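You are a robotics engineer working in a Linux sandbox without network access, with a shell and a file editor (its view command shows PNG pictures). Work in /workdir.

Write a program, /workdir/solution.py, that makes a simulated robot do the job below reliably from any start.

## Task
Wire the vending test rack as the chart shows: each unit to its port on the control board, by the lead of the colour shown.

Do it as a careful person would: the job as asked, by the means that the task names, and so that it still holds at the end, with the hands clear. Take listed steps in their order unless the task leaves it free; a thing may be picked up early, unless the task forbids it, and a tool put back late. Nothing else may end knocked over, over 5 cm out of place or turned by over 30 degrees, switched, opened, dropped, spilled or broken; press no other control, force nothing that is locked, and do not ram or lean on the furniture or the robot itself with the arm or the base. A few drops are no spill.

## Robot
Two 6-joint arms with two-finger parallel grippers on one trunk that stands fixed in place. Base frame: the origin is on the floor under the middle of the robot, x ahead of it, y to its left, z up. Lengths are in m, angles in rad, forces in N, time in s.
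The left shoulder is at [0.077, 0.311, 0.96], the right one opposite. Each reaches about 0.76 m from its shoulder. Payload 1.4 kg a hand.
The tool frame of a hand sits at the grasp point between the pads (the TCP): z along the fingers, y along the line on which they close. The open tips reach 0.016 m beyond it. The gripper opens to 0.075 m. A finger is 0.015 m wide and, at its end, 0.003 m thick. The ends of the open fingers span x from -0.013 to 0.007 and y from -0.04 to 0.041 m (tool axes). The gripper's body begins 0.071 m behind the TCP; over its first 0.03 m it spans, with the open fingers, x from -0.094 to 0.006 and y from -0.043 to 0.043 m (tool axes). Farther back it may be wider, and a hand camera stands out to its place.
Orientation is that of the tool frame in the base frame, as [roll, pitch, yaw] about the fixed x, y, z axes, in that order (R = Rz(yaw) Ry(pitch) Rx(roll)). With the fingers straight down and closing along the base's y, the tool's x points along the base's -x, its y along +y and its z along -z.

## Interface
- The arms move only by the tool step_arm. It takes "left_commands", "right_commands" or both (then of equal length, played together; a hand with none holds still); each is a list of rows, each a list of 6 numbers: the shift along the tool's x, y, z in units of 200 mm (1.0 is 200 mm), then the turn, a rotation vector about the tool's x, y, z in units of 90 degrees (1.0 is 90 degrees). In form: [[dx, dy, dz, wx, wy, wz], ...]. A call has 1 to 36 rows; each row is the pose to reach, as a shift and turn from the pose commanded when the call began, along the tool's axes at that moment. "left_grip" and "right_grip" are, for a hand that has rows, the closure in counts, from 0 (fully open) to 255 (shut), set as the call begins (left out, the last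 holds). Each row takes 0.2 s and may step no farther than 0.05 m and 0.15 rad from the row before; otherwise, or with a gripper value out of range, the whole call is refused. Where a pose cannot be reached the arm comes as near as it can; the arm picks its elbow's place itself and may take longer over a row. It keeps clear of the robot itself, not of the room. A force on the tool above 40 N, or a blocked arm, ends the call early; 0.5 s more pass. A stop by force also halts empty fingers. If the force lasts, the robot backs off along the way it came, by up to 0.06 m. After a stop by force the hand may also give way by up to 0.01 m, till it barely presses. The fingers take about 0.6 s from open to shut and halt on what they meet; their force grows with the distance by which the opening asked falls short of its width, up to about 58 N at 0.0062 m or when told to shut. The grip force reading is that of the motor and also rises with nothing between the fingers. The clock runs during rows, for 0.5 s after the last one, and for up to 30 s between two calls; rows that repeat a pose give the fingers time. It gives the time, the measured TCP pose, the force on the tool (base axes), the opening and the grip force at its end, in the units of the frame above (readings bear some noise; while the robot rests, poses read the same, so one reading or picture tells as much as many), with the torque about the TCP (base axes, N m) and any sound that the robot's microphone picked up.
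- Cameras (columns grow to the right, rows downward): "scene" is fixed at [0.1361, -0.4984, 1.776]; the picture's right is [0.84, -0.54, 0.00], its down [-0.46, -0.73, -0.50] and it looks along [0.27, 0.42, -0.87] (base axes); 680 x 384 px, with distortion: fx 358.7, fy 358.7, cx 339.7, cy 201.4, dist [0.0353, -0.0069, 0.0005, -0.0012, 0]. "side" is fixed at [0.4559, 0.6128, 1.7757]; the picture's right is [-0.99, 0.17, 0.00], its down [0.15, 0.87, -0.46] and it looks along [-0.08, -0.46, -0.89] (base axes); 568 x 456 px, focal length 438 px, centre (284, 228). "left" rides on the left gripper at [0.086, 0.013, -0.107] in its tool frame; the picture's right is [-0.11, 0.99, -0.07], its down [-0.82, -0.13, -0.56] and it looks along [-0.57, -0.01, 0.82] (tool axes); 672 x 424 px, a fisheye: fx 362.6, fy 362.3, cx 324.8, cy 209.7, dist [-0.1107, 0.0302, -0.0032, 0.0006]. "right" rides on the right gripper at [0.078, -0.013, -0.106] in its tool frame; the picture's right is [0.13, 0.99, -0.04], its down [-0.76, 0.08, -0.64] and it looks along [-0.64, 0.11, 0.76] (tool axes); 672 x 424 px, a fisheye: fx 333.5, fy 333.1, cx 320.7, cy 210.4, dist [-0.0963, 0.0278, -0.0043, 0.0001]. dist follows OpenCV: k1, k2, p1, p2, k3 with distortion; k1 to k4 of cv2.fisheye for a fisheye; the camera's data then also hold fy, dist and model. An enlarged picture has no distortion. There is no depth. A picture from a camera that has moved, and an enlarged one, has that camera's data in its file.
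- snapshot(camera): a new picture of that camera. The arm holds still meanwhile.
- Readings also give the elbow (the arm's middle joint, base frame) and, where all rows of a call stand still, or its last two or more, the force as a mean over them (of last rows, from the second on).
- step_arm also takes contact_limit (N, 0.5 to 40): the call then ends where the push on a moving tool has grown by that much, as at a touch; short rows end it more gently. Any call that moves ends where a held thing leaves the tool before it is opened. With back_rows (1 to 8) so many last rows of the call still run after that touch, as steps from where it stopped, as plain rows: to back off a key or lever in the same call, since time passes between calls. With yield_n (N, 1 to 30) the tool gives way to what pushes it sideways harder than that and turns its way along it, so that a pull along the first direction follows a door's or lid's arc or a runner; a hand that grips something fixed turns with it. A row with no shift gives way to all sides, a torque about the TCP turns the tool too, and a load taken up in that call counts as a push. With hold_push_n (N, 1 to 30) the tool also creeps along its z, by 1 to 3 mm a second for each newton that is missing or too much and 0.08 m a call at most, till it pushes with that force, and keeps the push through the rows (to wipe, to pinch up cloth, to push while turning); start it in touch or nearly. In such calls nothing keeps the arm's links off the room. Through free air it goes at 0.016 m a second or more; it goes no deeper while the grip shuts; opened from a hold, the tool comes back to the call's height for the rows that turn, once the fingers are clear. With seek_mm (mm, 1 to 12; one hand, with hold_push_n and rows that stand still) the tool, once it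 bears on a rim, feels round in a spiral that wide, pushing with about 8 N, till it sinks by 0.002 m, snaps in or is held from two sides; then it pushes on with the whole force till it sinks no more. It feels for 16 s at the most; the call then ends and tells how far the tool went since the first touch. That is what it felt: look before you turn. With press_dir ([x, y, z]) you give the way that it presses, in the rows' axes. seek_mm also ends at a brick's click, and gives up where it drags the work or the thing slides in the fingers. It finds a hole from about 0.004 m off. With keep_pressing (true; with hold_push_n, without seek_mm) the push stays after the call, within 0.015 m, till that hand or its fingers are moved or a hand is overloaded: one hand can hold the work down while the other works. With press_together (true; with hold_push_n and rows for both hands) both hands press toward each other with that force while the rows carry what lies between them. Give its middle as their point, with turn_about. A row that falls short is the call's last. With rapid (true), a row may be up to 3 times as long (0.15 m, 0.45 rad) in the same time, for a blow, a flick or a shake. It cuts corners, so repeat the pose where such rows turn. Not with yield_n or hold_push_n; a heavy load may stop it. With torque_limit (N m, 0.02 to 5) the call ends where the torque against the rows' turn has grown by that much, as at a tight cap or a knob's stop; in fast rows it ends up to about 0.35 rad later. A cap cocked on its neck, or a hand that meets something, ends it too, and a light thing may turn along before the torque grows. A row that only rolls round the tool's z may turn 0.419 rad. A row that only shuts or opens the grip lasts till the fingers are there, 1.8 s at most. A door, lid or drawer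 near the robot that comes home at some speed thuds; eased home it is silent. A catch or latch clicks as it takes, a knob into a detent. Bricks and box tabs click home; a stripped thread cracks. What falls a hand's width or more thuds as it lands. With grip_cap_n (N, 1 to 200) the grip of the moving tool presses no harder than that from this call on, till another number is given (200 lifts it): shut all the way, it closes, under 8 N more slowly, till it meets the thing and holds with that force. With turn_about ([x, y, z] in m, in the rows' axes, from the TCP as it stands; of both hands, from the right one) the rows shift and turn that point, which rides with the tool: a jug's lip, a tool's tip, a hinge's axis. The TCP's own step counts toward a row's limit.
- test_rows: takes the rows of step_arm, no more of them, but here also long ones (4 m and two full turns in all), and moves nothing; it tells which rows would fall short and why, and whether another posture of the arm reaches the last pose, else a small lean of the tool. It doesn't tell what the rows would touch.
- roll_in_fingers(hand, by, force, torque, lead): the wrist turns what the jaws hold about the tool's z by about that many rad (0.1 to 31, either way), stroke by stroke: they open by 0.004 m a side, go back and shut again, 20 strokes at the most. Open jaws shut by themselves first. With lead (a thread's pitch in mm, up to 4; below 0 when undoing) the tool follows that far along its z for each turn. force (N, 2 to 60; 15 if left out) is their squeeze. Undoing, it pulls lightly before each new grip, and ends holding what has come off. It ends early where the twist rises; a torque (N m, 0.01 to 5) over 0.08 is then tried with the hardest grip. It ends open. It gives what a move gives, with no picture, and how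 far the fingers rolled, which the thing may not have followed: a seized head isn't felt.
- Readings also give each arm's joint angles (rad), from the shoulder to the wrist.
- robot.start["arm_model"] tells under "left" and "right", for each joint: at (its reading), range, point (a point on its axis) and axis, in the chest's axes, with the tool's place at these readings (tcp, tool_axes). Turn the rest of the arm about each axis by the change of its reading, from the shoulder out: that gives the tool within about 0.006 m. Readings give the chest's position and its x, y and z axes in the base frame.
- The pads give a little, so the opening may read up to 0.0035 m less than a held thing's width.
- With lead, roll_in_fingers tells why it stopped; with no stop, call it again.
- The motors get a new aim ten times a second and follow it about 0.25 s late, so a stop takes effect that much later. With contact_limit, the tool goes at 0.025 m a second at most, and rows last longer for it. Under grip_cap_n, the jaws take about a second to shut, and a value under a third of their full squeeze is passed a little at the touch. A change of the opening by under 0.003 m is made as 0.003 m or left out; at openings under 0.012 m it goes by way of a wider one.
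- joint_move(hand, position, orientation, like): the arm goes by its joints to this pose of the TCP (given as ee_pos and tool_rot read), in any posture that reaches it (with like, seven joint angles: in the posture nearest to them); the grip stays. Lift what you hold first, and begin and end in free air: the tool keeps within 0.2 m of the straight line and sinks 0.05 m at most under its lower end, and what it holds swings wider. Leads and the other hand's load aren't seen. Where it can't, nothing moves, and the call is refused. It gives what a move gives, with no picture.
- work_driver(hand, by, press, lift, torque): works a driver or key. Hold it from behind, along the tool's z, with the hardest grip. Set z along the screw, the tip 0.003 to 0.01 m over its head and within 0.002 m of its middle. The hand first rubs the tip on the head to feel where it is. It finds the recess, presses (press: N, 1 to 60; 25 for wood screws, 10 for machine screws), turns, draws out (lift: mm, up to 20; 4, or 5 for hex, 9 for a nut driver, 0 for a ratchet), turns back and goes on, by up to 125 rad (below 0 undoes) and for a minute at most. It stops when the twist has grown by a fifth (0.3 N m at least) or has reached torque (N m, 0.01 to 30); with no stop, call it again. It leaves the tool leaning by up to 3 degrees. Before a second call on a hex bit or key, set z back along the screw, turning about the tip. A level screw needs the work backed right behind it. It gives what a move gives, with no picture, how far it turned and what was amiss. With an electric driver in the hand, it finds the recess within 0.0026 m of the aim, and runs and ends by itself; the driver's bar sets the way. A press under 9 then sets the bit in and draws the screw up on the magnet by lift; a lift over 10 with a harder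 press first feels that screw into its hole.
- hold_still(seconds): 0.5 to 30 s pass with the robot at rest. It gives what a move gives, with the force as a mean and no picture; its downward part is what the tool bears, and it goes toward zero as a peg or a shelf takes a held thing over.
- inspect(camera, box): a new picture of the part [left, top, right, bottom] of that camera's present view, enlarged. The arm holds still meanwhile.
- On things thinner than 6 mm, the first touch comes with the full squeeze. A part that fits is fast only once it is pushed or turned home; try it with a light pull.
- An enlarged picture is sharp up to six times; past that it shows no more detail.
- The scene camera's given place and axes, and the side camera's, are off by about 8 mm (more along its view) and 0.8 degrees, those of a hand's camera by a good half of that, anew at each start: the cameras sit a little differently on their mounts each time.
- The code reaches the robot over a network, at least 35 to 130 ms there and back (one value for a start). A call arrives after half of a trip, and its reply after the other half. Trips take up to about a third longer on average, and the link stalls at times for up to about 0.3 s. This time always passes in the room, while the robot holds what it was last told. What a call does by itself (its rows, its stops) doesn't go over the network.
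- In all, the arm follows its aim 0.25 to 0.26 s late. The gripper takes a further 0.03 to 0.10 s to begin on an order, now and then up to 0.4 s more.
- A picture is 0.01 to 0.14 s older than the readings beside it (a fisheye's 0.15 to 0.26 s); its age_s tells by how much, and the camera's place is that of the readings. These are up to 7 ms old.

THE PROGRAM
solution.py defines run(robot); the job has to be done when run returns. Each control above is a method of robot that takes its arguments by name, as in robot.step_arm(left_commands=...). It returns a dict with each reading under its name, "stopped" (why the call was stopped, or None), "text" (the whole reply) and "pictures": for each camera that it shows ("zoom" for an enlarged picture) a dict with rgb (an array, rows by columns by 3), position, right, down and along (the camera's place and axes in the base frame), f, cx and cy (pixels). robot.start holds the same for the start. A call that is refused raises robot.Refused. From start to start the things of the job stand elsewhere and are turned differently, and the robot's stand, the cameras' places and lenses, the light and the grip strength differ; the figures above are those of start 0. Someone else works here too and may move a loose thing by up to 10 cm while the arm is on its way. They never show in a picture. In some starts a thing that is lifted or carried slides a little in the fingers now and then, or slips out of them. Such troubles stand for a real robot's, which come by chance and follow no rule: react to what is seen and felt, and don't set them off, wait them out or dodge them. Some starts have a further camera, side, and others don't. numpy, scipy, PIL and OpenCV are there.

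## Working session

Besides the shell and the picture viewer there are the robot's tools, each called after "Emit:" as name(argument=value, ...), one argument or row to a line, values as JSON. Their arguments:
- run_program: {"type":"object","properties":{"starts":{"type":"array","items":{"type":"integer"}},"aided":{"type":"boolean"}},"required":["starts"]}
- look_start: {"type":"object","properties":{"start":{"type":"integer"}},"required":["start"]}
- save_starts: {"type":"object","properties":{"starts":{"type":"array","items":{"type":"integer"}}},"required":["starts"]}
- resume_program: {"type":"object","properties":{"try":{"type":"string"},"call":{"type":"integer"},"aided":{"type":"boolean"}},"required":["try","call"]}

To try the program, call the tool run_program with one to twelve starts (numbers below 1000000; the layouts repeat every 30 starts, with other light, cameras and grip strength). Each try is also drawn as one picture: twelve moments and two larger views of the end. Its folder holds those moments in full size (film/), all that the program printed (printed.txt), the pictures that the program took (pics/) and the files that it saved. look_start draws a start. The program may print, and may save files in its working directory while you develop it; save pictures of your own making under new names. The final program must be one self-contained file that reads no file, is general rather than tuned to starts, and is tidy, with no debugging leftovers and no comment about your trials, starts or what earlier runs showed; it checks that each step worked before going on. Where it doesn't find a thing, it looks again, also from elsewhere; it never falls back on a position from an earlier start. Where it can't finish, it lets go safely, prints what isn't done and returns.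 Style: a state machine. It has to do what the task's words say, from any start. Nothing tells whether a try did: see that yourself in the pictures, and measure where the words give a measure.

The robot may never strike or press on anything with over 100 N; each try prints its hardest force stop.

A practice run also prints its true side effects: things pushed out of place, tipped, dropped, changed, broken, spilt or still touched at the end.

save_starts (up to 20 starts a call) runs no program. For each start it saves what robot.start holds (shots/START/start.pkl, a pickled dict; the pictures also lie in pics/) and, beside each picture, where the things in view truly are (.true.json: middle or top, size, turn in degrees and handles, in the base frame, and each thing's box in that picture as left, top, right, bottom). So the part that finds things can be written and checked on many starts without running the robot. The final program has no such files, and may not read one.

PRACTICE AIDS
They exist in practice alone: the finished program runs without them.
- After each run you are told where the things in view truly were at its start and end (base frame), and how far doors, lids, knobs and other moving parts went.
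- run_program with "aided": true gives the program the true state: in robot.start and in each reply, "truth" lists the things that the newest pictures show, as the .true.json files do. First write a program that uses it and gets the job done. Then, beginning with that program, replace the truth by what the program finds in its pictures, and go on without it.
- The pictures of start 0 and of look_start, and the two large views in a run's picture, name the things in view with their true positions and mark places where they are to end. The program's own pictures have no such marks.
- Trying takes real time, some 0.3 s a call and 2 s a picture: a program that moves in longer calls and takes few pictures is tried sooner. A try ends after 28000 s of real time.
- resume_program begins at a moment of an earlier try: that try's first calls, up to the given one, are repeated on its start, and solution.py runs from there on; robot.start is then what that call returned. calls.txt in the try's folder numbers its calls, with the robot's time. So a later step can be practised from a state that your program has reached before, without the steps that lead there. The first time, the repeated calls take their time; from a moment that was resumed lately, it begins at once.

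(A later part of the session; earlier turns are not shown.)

View /workdir/tmp/a.png

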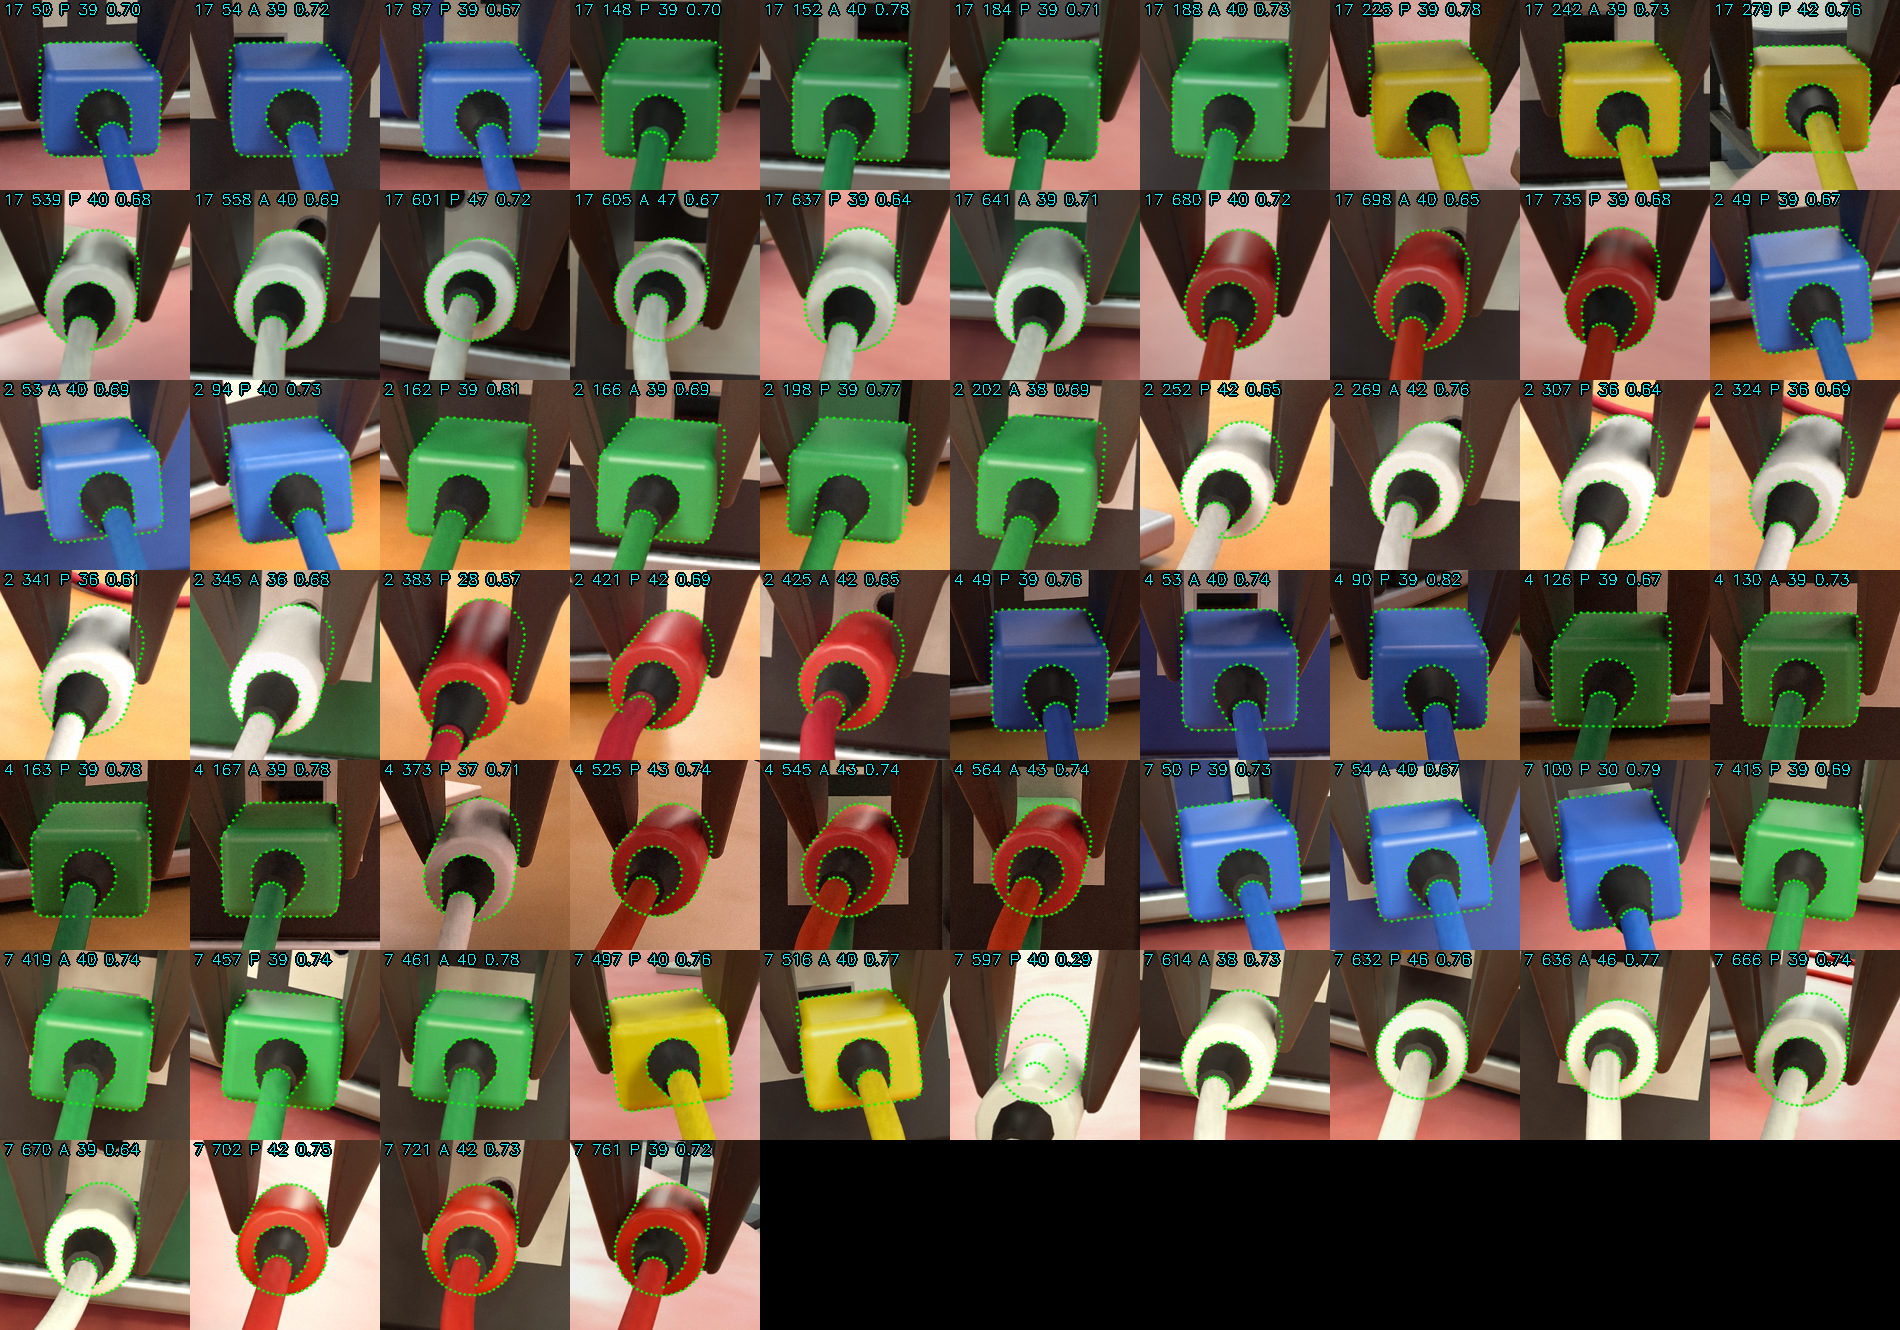

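```bash
cd /workdir && wc -l dev/p*.py && cat dev/p1_geom.py dev/p2_rack.py
```

```text
  173 dev/p1_geom.py
  143 dev/p2_rack.py
   98 dev/p3_chart.py
  220 dev/p4_plug.py
  226 dev/p5_arm.py
   76 dev/p6_scene.py
  123 dev/p7_hand.py
  310 dev/p8_job.py
 1369 total
"""Wires the vending test rack as its chart shows.

The hand cameras read the chart, locate the rack by its socket plates and fit a model to each plug, on the
table and in the fingers. A state machine then takes plug after plug to its socket and checks that it is home.
Poses are 4x4 matrices in the rack's frame: its origin is on the table under the middle of the front face, x goes
into the rack, y to the left and z up. Lengths are in m, angles in rad.
"""
import itertools

import cv2
import numpy as np
from scipy import ndimage
from scipy.optimize import least_squares, linear_sum_assignment
from scipy.spatial.transform import Rotation

DEG = np.pi / 180
AHEAD, LEFT, UP = np.eye(3)


# ---------------------------------------------------------------------------------------------- geometry

def pose(position=(0, 0, 0), rotation=None):
    T = np.eye(4)
    T[:3, 3] = position
    if rotation is not None:
        T[:3, :3] = rotation
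    return T


def rot(vector):
    return Rotation.from_rotvec(vector).as_matrix()


def rotvec(matrix):
    return Rotation.from_matrix(matrix).as_rotvec()


def inv(T):
    return pose(-T[:3, :3].T @ T[:3, 3], T[:3, :3].T)


def apply(T, points):
    return np.asarray(points) @ T[:3, :3].T + T[:3, 3]


def shifted(T, shift):
    return pose(T[:3, 3] + shift, T[:3, :3])


def nudged(T, step):
    """T shifted by step[:3] and turned by step[3:6], in its own axes."""
    return T @ pose(step[:3], rot(step[3:6]))


def difference(A, B):
    """The shift and the turn, in fixed axes, that lead from pose A to pose B."""
    return B[:3, 3] - A[:3, 3], rotvec(B[:3, :3] @ A[:3, :3].T)


def between(A, B, step, turn_step):
    """Evenly spaced poses from A (left out) to B."""
    shift, turn = difference(A, B)
    count = int(max(1, np.ceil(norm(shift) / step), np.ceil(norm(turn) / turn_step)))
    return [pose(A[:3, 3] + shift * k / count, rot(turn * k / count) @ A[:3, :3]) for k in range(1, count + 1)]


def route(waypoints, step):
    return [T for A, B in zip(waypoints, waypoints[1:]) for T in between(A, B, step, 0.13)]


def norm(vectors):
    return np.linalg.norm(vectors, axis=-1)


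def unit(vectors):
    return vectors / np.maximum(norm(vectors), 1e-12)[..., None]


def wrap(angle):
    return (angle + np.pi) % (2 * np.pi) - np.pi


def heading_of(T):
    return np.arctan2(T[1, 0], T[0, 0])


def level(position, heading):
    return pose(position, rot(UP * heading))


def ramp(values, low, high):
    return np.clip((values - low) / (high - low), 0, 1)


def tool_axes(heading, lean, side=0.0):
    """Fingers down with the camera behind them, leant forward, tipped sideways and turned to a heading."""
    return rot(UP * heading) @ rot([side, 0, 0]) @ rot([0, -lean, 0]) @ np.diag([-1.0, 1.0, -1.0])


class View:
    """An undistorted picture and the pose of its camera (x right, y down, z along the view)."""

    def __init__(self, picture, camera):
        self.rgb = np.asarray(picture["rgb"], np.float32)
        self.f = float(picture["f"])
        self.centre = np.array([picture["cx"], picture["cy"]], float)
        self.camera = camera
        self.tints = {}

    def tint(self, colour, blur=0.0):
        if colour not in self.tints:
            self.tints[colour] = tint(cv2.GaussianBlur(self.rgb, (0, 0), 0.6), colour)
        return cv2.GaussianBlur(self.tints[colour], (0, 0), blur) if blur > 0.6 else self.tints[colour]

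    def scale(self, point):
        """Pixels to the metre at this point."""
        return self.f / max((point - self.camera[:3, 3]) @ self.camera[:3, 2], 0.02)

    def project(self, points, frame=None):
        local = apply(inv(self.camera) if frame is None else inv(self.camera) @ frame, points)
        return local[..., :2] / np.maximum(local[..., 2:], 1e-4) * self.f + self.centre

    def rays(self, pixels):
        plane = (np.asarray(pixels) - self.centre) / self.f
        return np.concatenate([plane, np.ones_like(plane[..., :1])], -1) @ self.camera[:3, :3].T

    def at_height(self, pixels, height):
        rays = self.rays(pixels)
        return self.camera[:3, 3] + rays * ((height - self.camera[2, 3]) / np.minimum(rays[..., 2:], -1e-3))

    def holds(self, pixels, margin=2):
        size = np.array(self.rgb.shape[1::-1])
        return ((pixels >= margin) & (pixels <= size - 1 - margin)).all(-1)


def sample(image, pixels):
    """Bilinear samples of an image at pixels of any leading shape."""
    flat = np.clip(pixels, -9, 9000).reshape(-1, 2).astype(np.float32)
    padded = np.concatenate([flat, np.zeros((-len(flat) % 512 or 512, 2), np.float32)]).reshape(-1, 512, 2)
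    values = cv2.remap(image, padded, None, cv2.INTER_LINEAR, borderMode=cv2.BORDER_REPLICATE)
    return values.reshape((-1,) + image.shape[2:])[:len(flat)].reshape(pixels.shape[:-1] + image.shape[2:])


def find_steps(image, pixels, normals, reach, blur=1.0):
    """Where the image falls (a coloured one: changes) most along each normal: offsets and step heights."""
    pad = 3 * blur + 1
    offsets = np.arange(-reach - pad, reach + pad + 0.01, 0.5)
    profiles = sample(image, pixels[:, None] + offsets[:, None] * normals[:, None])
    fall = -ndimage.gaussian_filter1d(profiles, 2 * blur, axis=1, order=1, mode="nearest") * 5 * np.hypot(blur, 1)
    if image.ndim == 3:
        fall = norm(fall)
    nearness = np.where(np.abs(offsets) <= reach, 1 - 0.3 * (offsets / reach) ** 2, 0)
    peak = np.clip(np.argmax(fall * nearness, 1), 1, len(offsets) - 2)
    before, at, after = (fall[np.arange(len(pixels)), peak + k] for k in (-1, 0, 1))
    curve = np.minimum(before - 2 * at + after, -1e-9)
    is_peak = (at >= before) & (at >= after)
    return offsets[peak] + np.clip(0.25 * (before - after) / curve, -0.5, 0.5), at * is_peak


def robust_fit(residuals, priors, size, scale, rounds=6):
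    """Gauss-Newton for a small step: residuals (in pixels) beyond scale fade out, priors always count."""
    step = np.zeros(size)
    base, held = residuals(step), priors(step)
    probes = np.eye(size) * 1e-5
    J = np.stack([residuals(probe) - base for probe in probes], 1) / 1e-5
    P = np.stack([priors(probe) - held for probe in probes], 1) / 1e-5
    for k in range(rounds):
        width = scale * max(1, 3 - k)
        weights = 1 / (1 + ((base + J @ step) / width) ** 2) ** 2 / scale ** 2
        step = -np.linalg.solve(J.T @ (J * weights[:, None]) + P.T @ P, J.T @ (weights * base) + P.T @ held)
    return step, base + J @ step


# ---------------------------------------------------------------------------------------------- the rack

SOCKETS = {"COINS": 0.268, "KEYPAD": 0.178, "A": 0.108, "B": 0.067, "C": 0.026, "D": -0.015, "E": -0.056,
           "BILLS": -0.126, "DISPLAY": -0.207, "MOTOR": -0.279}
ROUND_SOCKETS = ("C", "D", "DISPLAY", "MOTOR")
SOCKET_HEIGHT = 0.045
PLATE = np.array([0.0150, 0.0135])
RACK_PARTS = np.array([[[-0.003, -0.315, 0], [0.098, 0.315, 0.012]], [[0, 0.225, 0], [0.088, 0.310, 0.124]],
                       [[-0.007, 0.232, 0.082], [0, 0.302, 0.118]], [[0, 0.138, 0], [0.088, 0.217, 0.084]],
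                       [[0, -0.080, 0], [0.088, 0.131, 0.082]], [[0.02, -0.070, 0], [0.08, 0.210, 0.097]],
                       [[0, -0.164, 0], [0.088, -0.088, 0.110]], [[-0.007, -0.160, 0.083], [0, -0.092, 0.103]],
                       [[0, -0.240, 0], [0.088, -0.172, 0.106]], [[0, -0.307, 0], [0.088, -0.250, 0.083]],
                       [[0.024, -0.299, 0], [0.064, -0.259, 0.098]]])


def rims(rectangles):
    """Points on the rims of rectangles (middle and half size, in y and z), with the outward direction at each."""
    points, outward = [], []
    for (middle, half), axis, sign in itertools.product(rectangles, (0, 1), (-1, 1)):
        for along in np.linspace(-0.8, 0.8, 9):
            points.append(np.r_[0, middle + np.roll([sign, along], axis) * half])
            outward.append(np.r_[0, np.roll([sign, 0], axis)])
    return np.array(points), np.array(outward, float)


PLATE_POINTS, PLATE_OUTWARD = rims([((y, SOCKET_HEIGHT), PLATE) for y in SOCKETS.values()])


def paleness(view):
    return view.rgb[..., :2].min(-1)


def fit_rims(view, points, darkward, face, reach, tilt_spread):
    """Fits the rims on a flat face to the picture from a near guess. Gives its pose and the matched points."""
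    pale = paleness(view)
    guess, swell, matched = face, 0.0, np.zeros(len(points), bool)
    for span in (reach, reach / 2, reach / 4, 0, 0):
        pixels = view.project(points, face)
        along = unit(view.project(points + 1e-3 * np.cross([1, 0, 0], darkward), face) - pixels)
        across = view.project(points + 1e-3 * darkward, face) - pixels
        across -= along * (across * along).sum(1, keepdims=True)
        seen = view.holds(pixels, 5)
        if seen.sum() < 20:
            return face, np.zeros_like(matched)
        normals = unit(across)
        span = max(2.5, span * 1e3 * np.median(norm(across[seen])))
        offsets, heights = find_steps(pale, pixels, normals, span)
        found = pixels + offsets[:, None] * normals
        use = seen & (heights > np.maximum(10, 0.22 * sample(pale, found - 2 * normals)))
        if use.sum() < 20:
            return face, np.zeros_like(matched)

        def residuals(step):
            moved = view.project(points[use], nudged(face, step))
            return ((moved - found[use]) * normals[use]).sum(1) + swell + step[6]

        def priors(step):
            shift, turn = difference(guess, nudged(face, step))
            return np.r_[shift / 0.03, turn / tilt_spread, (swell + step[6]) / 0.3]

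        step, errors = robust_fit(residuals, priors, 7, max(0.4, span / 6))
        face, swell = nudged(face, step), swell + step[6]
        matched = use.copy()
        matched[use] = np.abs(errors) < 0.7
    return face, matched


def refine_rack(view, rack, tilt_spread=3 * DEG):
    return fit_rims(view, PLATE_POINTS, PLATE_OUTWARD, rack, 0.004, tilt_spread)


def rack_is_sure(matched):
    """Enough rim points on at least two plates agree with the pose."""
    per_plate = matched.reshape(len(SOCKETS), -1).sum(1)
    return matched.sum() >= 45 and (per_plate >= 12).sum() >= 2


def track_rack(view):
    """The rack's pose in a picture whose camera pose is known to about a centimetre, or None."""
    pale = np.log(cv2.GaussianBlur(paleness(view), (0, 0), 1.5) + 8)
    shifts = np.array([(0, y, z) for y in np.arange(-90, 91, 3) for z in np.arange(-15, 16, 3)]) * 1e-3
    inner, outer = (view.project((PLATE_POINTS + side * PLATE_OUTWARD)[1::3] + shifts[:, None])
                    for side in (-0.003, 0.003))
    contrast = np.clip(sample(pale, inner) - sample(pale, outer), -0.5, 0.5) * view.holds(outer)
    best = shifts[np.argmax(contrast.sum(1))]
    fits = [refine_rack(view, pose(shift)) for shift in (np.zeros(3), best)[:1 + (norm(best) > 0.002)]]
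    rack, matched = max(fits, key=lambda fit: fit[1].sum() - 25 * (norm(fit[0][:3, 3]) > 0.02))
    return rack if rack_is_sure(matched) else None


def pale_quadrangles(view):
    """The corners of every pale quadrangle with a hole in its middle."""
    pale = cv2.GaussianBlur(paleness(view), (0, 0), 0.7)
    found = []
    for threshold in sorted(range(45, 225, 15), key=lambda level: abs(level - 125)):
        contours, tree = cv2.findContours((pale > threshold).astype(np.uint8), cv2.RETR_CCOMP, cv2.CHAIN_APPROX_NONE)
        for index, hole in enumerate(contours):
            if tree[0, index, 3] < 0:
                continue
            rim = contours[tree[0, index, 3]]
            area = cv2.contourArea(rim)
            if not (150 < area < 20000 and 0.015 < cv2.contourArea(hole) / area < 0.3):
                continue
            centre = hole[:, 0].mean(0)
            corners = cv2.approxPolyDP(rim, 0.12 * np.sqrt(area), True)[:, 0].astype(float)
            if (len(corners) == 4 and norm(corners.mean(0) - centre) < 0.1 * np.sqrt(area)
                    and all(norm(centre - other.mean(0)) > 5 for other in found)):
                found.append(corners)
    return found


def find_rack(view):
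    """The rack's pose from any picture that shows four or more of its plates, or None."""
    plates = sorted(pale_quadrangles(view), key=lambda corners: -unit(view.rays(corners.mean(0))[:2])[1])
    signs = np.array([[1, 1], [1, -1], [-1, -1], [-1, 1]])
    model = np.array([[[0, y + dy, SOCKET_HEIGHT + dz] for dy, dz in signs * PLATE] for y in SOCKETS.values()])
    K = np.array([[view.f, 0, view.centre[0]], [0, view.f, view.centre[1]], [0, 0, 1]])
    guesses = {}
    for first in range(len(plates) - 1):
        ordered = []
        for corners in plates:
            middle = corners.mean(0)
            upward = view.project(view.camera[:3, 3] + view.rays(middle) + 0.01 * UP) - middle
            axes = unit(np.array([plates[first].mean(0) - plates[first + 1].mean(0), upward]))
            ordered.append(corners[np.argmax((corners - middle) @ np.linalg.pinv(axes) @ signs.T, 0)])
        ordered = np.array(ordered)
        for socket in range(len(model) - 1):
            seen, known = np.array([first, first + 1]), np.array([socket, socket + 1])
            for tolerance in (0.6, 0.4, 0.25, 0.15):
                _, turn, shift = cv2.solvePnP(model[known].reshape(-1, 3), ordered[seen].reshape(-1, 2), K, None,
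                                              flags=cv2.SOLVEPNP_SQPNP)
                rack = view.camera @ pose(shift.ravel(), rot(turn.ravel()))
                misses = norm(ordered[:, None] - view.project(model, rack)).mean(2)
                seen, known = np.nonzero(misses < tolerance * norm(ordered[:, :1] - ordered[:, 3:]))
                if len(seen) < 3:
                    break
            if len(seen) >= 4 and rack[2, 2] > np.cos(25 * DEG):
                guesses[tuple(seen), tuple(known)] = rack
    fits = [refine_rack(view, guess, 10 * DEG) for guess in guesses.values()]
    rack, matched = max(fits, key=lambda fit: fit[1].sum(), default=(None, np.zeros(1)))
    return rack if matched.sum() >= 150 else None
```

```bash
cd /workdir && cat dev/p4_plug.py
```

```text
# ---------------------------------------------------------------------------------------------- the plugs

BODY_HALF = 0.013
PLUG_HEIGHT = 0.007
PLUG_BOX = np.array([[[-0.03, -0.009, -0.007], [0.025, 0.009, 0.007]]])
CABLE_RADIUS = 0.002
LIKELY, SURE = 0.35, 0.56
HUES = {"yellow": 97 * DEG, "green": 38 * DEG, "blue": -57 * DEG, "red": 175 * DEG}


def rings(*sections):
    turns = np.linspace(0, 2 * np.pi, 36, endpoint=False)
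    return np.array([[x, radius * np.cos(turn), radius * np.sin(turn)] for x, radius in sections for turn in turns])


def rounded_box(half, radius):
    bulges = unit(np.array([way for way in itertools.product((0, 1, 2), repeat=3) if 2 in way], float))
    signs = np.array(list(itertools.product((-1, 1), repeat=3)))
    return (signs[:, None] * (np.array(half) - radius + radius * bulges)).reshape(-1, 3)


class Shape:
    """A kind of plug. Its frame is in the middle of the body, with x toward the nose."""

    def __init__(self, is_round, width, nose, body):
        self.is_round, self.width, self.nose, self.body = is_round, width, nose, body
        self.boot = rings((-0.013, 0.0042), (-0.0235, 0.0027))
        self.tip = np.array([BODY_HALF + nose, 0, 0])


CABLE_ROOT = rings((-0.0235, CABLE_RADIUS))
FLAT = Shape(False, 0.018, 0.012, rounded_box([BODY_HALF, 0.009, 0.007], 0.002))
ROUND = Shape(True, 0.014, 0.0095, rings((-0.013, 0.006), (-0.012, 0.007), (0.012, 0.007), (0.013, 0.006)))


def outline(view, vertices, frame, count):
    """Evenly spaced points of a convex part that lie on its outline: in its frame, in the picture, and normals."""
    pixels = view.project(vertices, frame)
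    hull = cv2.convexHull(pixels.astype(np.float32), returnPoints=False)[:, 0]
    hull = np.r_[hull, hull[0]]
    sides = np.diff(pixels[hull], axis=0)
    lengths = np.r_[0, np.cumsum(norm(sides))]
    places = (np.arange(count) + 0.5) / count * lengths[-1]
    points = np.stack([np.interp(places, lengths, column) for column in vertices[hull].T], 1)
    along = unit(sides[np.clip(np.searchsorted(lengths, places) - 1, 0, len(sides) - 1)])
    return points, view.project(points, frame), along[:, ::-1] * [1, -1]


def beyond(pixels, rim, normals):
    """How far pixels lie outside an outline (below zero: inside)."""
    return (pixels @ normals.T - (rim * normals).sum(1)).max(-1)


def tint(rgb, colour):
    """A measure that rises by about one from the table to a lead of this colour."""
    r, g, b = np.moveaxis(np.log(rgb + 12), -1, 0)
    if colour == "yellow":
        return 3.5 * np.clip(g - b - np.maximum(1.5 * (r - g), 2 * (g - r) - 0.15), -0.05, 0.5) + 0.3 * r
    if colour == "blue":
        return 3 * np.clip(np.minimum(g - r + 0.5 * (b - g), 2 * (b - g)), -0.1, 0.5)
    if colour == "green":
        return 2.5 * np.clip(g - np.maximum(r, 2 * b - g), -0.1, 0.6)
    if colour == "red":
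        return 2.5 * (r - g)
    if colour == "table":
        return np.clip(r - (g + b) / 2, 0.05, 0.3)
    if colour == "white":
        return 2.5 * np.minimum(np.minimum(r, g), b)
    return -1.5 * np.maximum(np.maximum(r, g), b)


def plug_outline(view, shape, plug):
    """The visible outline of body and boot: model points, pixels, normals, and which belong to the boot."""
    body, boot = outline(view, shape.body, plug, 64), outline(view, shape.boot, plug, 28)
    points, pixels, normals = outline(view, CABLE_ROOT, plug, 20)
    from_behind = apply(inv(plug), view.camera[:3, 3])[0] < -BODY_HALF
    scale = view.scale(plug[:3, 3])
    noseward = unit(body[1].mean(0) - boot[1].mean(0))
    visible = np.r_[(beyond(body[1], *boot[1:]) > 0.0003 * scale) | ~from_behind,
                    ((beyond(boot[1], *body[1:]) > 0.0003 * scale) | from_behind)
                    & ((boot[2] @ noseward > -0.75) | ~from_behind),
                    (normals @ noseward > 0.3) & from_behind]
    on_boot = np.arange(len(visible)) >= len(body[0])
    return [np.concatenate(parts)[visible] for parts in zip(body, boot, (points, pixels, -normals))] + [on_boot[visible]]


def match_plug(view, colour, shape, guesses, reach):
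    """Slides each guess over the picture, up to reach either way. Gives the best score (0 to 1) and its pose."""
    scale = view.scale(guesses[0][:3, 3])
    images = view.tint(colour, 0.0005 * scale), view.tint("black", 0.0005 * scale)
    steps = np.arange(-reach, reach + 1e-6, 0.0015)
    shifts = np.stack(np.meshgrid(steps, steps), -1).reshape(-1, 1, 2) * scale
    best = (-np.inf, guesses[0])
    for guess in guesses:
        _, pixels, normals, on_boot = plug_outline(view, shape, guess)
        score = 0
        for image, part, weight in zip(images, (~on_boot, on_boot), (0.65, 0.35)):
            inner, outer = (sample(image, (pixels + side * scale * normals)[part][::2] + shifts)
                            for side in (-0.0016, 0.0016))
            score = score + weight * np.clip(inner - outer, -0.3, 1).sum(1) / max(inner.shape[1], 7)
        if score.max() > best[0]:
            ray = view.rays(view.project(guess[:3, 3]) + shifts[np.argmax(score), 0])
            best = (score.max(), pose(view.camera[:3, 3] + ray * view.f / scale, guess[:3, :3]))
    return best


def fit_plug(view, colour, shape, plug, expected, spread, spans=(0.002, 0.0015, 0.001, 0.0006, 0.0005)):
    """Fits the outline to the picture's edges, starting from plug and held to the expected pose within spread
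    (in its own axes). Gives the pose and the share of the outline that lies on edges."""
    scale = view.scale(plug[:3, 3])
    for span in spans:
        points, pixels, normals, on_boot = plug_outline(view, shape, plug)
        reach, blur = max(1.5, span * scale), max(0.7, 0.00015 * scale)
        offsets, heights = np.where(on_boot, find_steps(view.tint("black"), pixels, normals, reach, blur),
                                    find_steps(view.tint(colour), pixels, normals, reach, blur))
        if span < 0.001:
            offsets, heights = find_steps(view.rgb / 60, pixels, normals, reach, blur)
        found = pixels + offsets[:, None] * normals
        use = view.holds(pixels) & (heights > 0.12)

        def residuals(step):
            return ((view.project(points[use], nudged(plug, step)) - found[use]) * normals[use]).sum(1)

        def priors(step):
            return np.r_[difference(np.eye(4), inv(expected) @ nudged(plug, step))] / spread

        step, errors = robust_fit(residuals, priors, 6, reach / 2.5)
        plug = nudged(plug, step)
    return plug, (1 - ramp(np.abs(errors) / max(0.8, 0.0002 * scale), 0.5, 1.5)).sum() / len(points)


def held_plug(view, colour, shape, expected):
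    """A plug in the fingers, seen from behind: first its rear, then its pitch about the rear by the far edges."""
    _, plug = match_plug(view, colour, shape, [expected], 0.009)
    plug, _ = fit_plug(view, colour, shape, plug, expected, np.r_[0.01, 0.004, 0.01, 0.03, 0.04, 0.02])
    fits = []
    for pitch in np.arange(-18, 19, 2) * DEG:
        start = plug @ pose(-BODY_HALF * AHEAD, rot(LEFT * pitch)) @ pose(BODY_HALF * AHEAD)
        fit, support = fit_plug(view, colour, shape, start, start, np.r_[0.01, 0.002, 0.004, 0.03, 0.03, 0.01],
                                (0.0007, 0.0005, 0.0003))
        fits.append((support - 0.35 * abs(pitch), fit))
    return max(fits, key=lambda fit: fit[0])[::-1]


def filling(view, colour, shape, plug):
    """The share of the body's outline that is filled with this colour."""
    _, rim, _ = outline(view, shape.body, plug, 20)
    inside, around = (rim.mean(0) + (rim - rim.mean(0)) * np.reshape(sizes, (-1, 1, 1))
                      for sizes in ([0.2, 0.45, 0.7], [1.5, 1.8]))
    r, g, b = np.moveaxis(np.log(sample(view.rgb, inside) + 12), -1, 0)
    if colour in HUES:
        right_hue = np.abs(wrap(np.arctan2(g - b, g - r) - HUES[colour])) < 28 * DEG
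    else:
        right_hue = np.hypot(g - b, g - r) < 0.27
    image = view.tint(colour)
    return np.mean(right_hue & (sample(image, inside) > np.percentile(sample(image, around), 35) + 0.2))


def lying_plug(view, colour, shape, guesses, reach):
    """The plug that lies near one of these level poses, on a face or on its edge, and how sure that is (0 to 1)."""
    score, guess = match_plug(view, colour, shape, guesses, reach)
    if score < 0.3 or filling(view, colour, shape, guess) < 0.55:
        return guess, 0.0
    fits = []
    for roll in (0,) if shape.is_round else (0, np.pi / 2):
        height = guesses[0][2, 3] + np.sin(roll) * (shape.width / 2 - PLUG_HEIGHT)
        plug = pose(view.at_height(view.project(guess[:3, 3]), height), guess[:3, :3] @ rot([roll, 0, 0]))
        plug, support = fit_plug(view, colour, shape, plug, plug, np.r_[0.005, 0.005, 0.005, 0.15, 0.1, 0.3])
        score = min(match_plug(view, colour, shape, [plug], 0)[0], 2 * filling(view, colour, shape, plug) - 0.9)
        fits.append((support - 0.12 * roll, plug, min(score, support + 0.15)))
    return max(fits, key=lambda fit: fit[0])[1:]


def find_plugs(view, colour, shape, hidden):
    """The plugs of one colour that lie on the table, the surest first, each with how sure it is."""
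    grid = np.moveaxis(np.mgrid[-0.35:0.5:0.002, -0.8:0.8:0.002, 0.009:1:1][..., 0], 0, -1)
    pixels = view.project(grid)
    plan = sample(view.tint(colour, 1.0), pixels)
    blobs = cv2.GaussianBlur(cv2.morphologyEx(plan, cv2.MORPH_TOPHAT, np.ones((23, 23))), (0, 0), 2.5)
    peaks = (blobs == cv2.dilate(blobs, np.ones((9, 9)))) & (blobs > 0.35) & view.holds(pixels, 8)
    places = grid[peaks][np.argsort(-blobs[peaks])]
    found = [lying_plug(view, colour, shape, [level(place, turn * DEG) for turn in range(0, 360, 20)], 0.006)
             for place in places[~hidden(view, places)][:14] - 0.002 * UP]
    return distinct([(plug, sureness) for plug, sureness in found if sureness > LIKELY])


def distinct(found):
    kept = []
    for plug, sureness in sorted(found, key=lambda item: -item[1]):
        if all(norm(plug[:3, 3] - other[:3, 3]) > 0.018 for other, _ in kept):
            kept.append((plug, sureness))
    return kept


def trace_cable(view, colour, plug):
    """Points along the cable that leaves a lying plug, 5 mm apart, as far as it can be seen."""
    image = view.tint(colour)
    paths = apply(plug, [[[-0.027, 0, 0]]]) * [1, 1, 0] + CABLE_RADIUS * UP
    headings, scores = np.array([heading_of(plug) + np.pi]), np.zeros(1)
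    turns = np.arange(-30, 31, 6) * DEG
    best, best_score = paths[0], 0.0
    for _ in range(100):
        tried = (headings[:, None] + turns).ravel()
        ahead = np.stack([np.cos(tried), np.sin(tried), 0 * tried], 1)
        places = np.repeat(paths[:, -1], len(turns), 0) + 0.005 * ahead
        left, middle, right = (sample(image, view.project(places + side * np.cross(UP, ahead)))
                               for side in (0.005, 0, -0.005))
        ridge = np.clip(middle - np.maximum(left, right), 0, 4) * view.holds(view.project(places))
        totals = (scores[:, None] - 1.5 * turns ** 2).ravel() + np.tanh(1.5 * ridge) + 0.05 * ridge - 0.3
        order = np.argsort(-totals)
        order = order[np.sort(np.unique(np.c_[places / 0.001, tried / 0.1][order].round(), True, axis=0)[1])[:40]]
        paths = np.concatenate([paths[order // len(turns)], places[order, None]], 1)
        headings, scores = tried[order], totals[order]
        if scores[0] > best_score:
            best, best_score = paths[0], scores[0]
        elif scores[0] < best_score - 1.3:
            break
    return best
```

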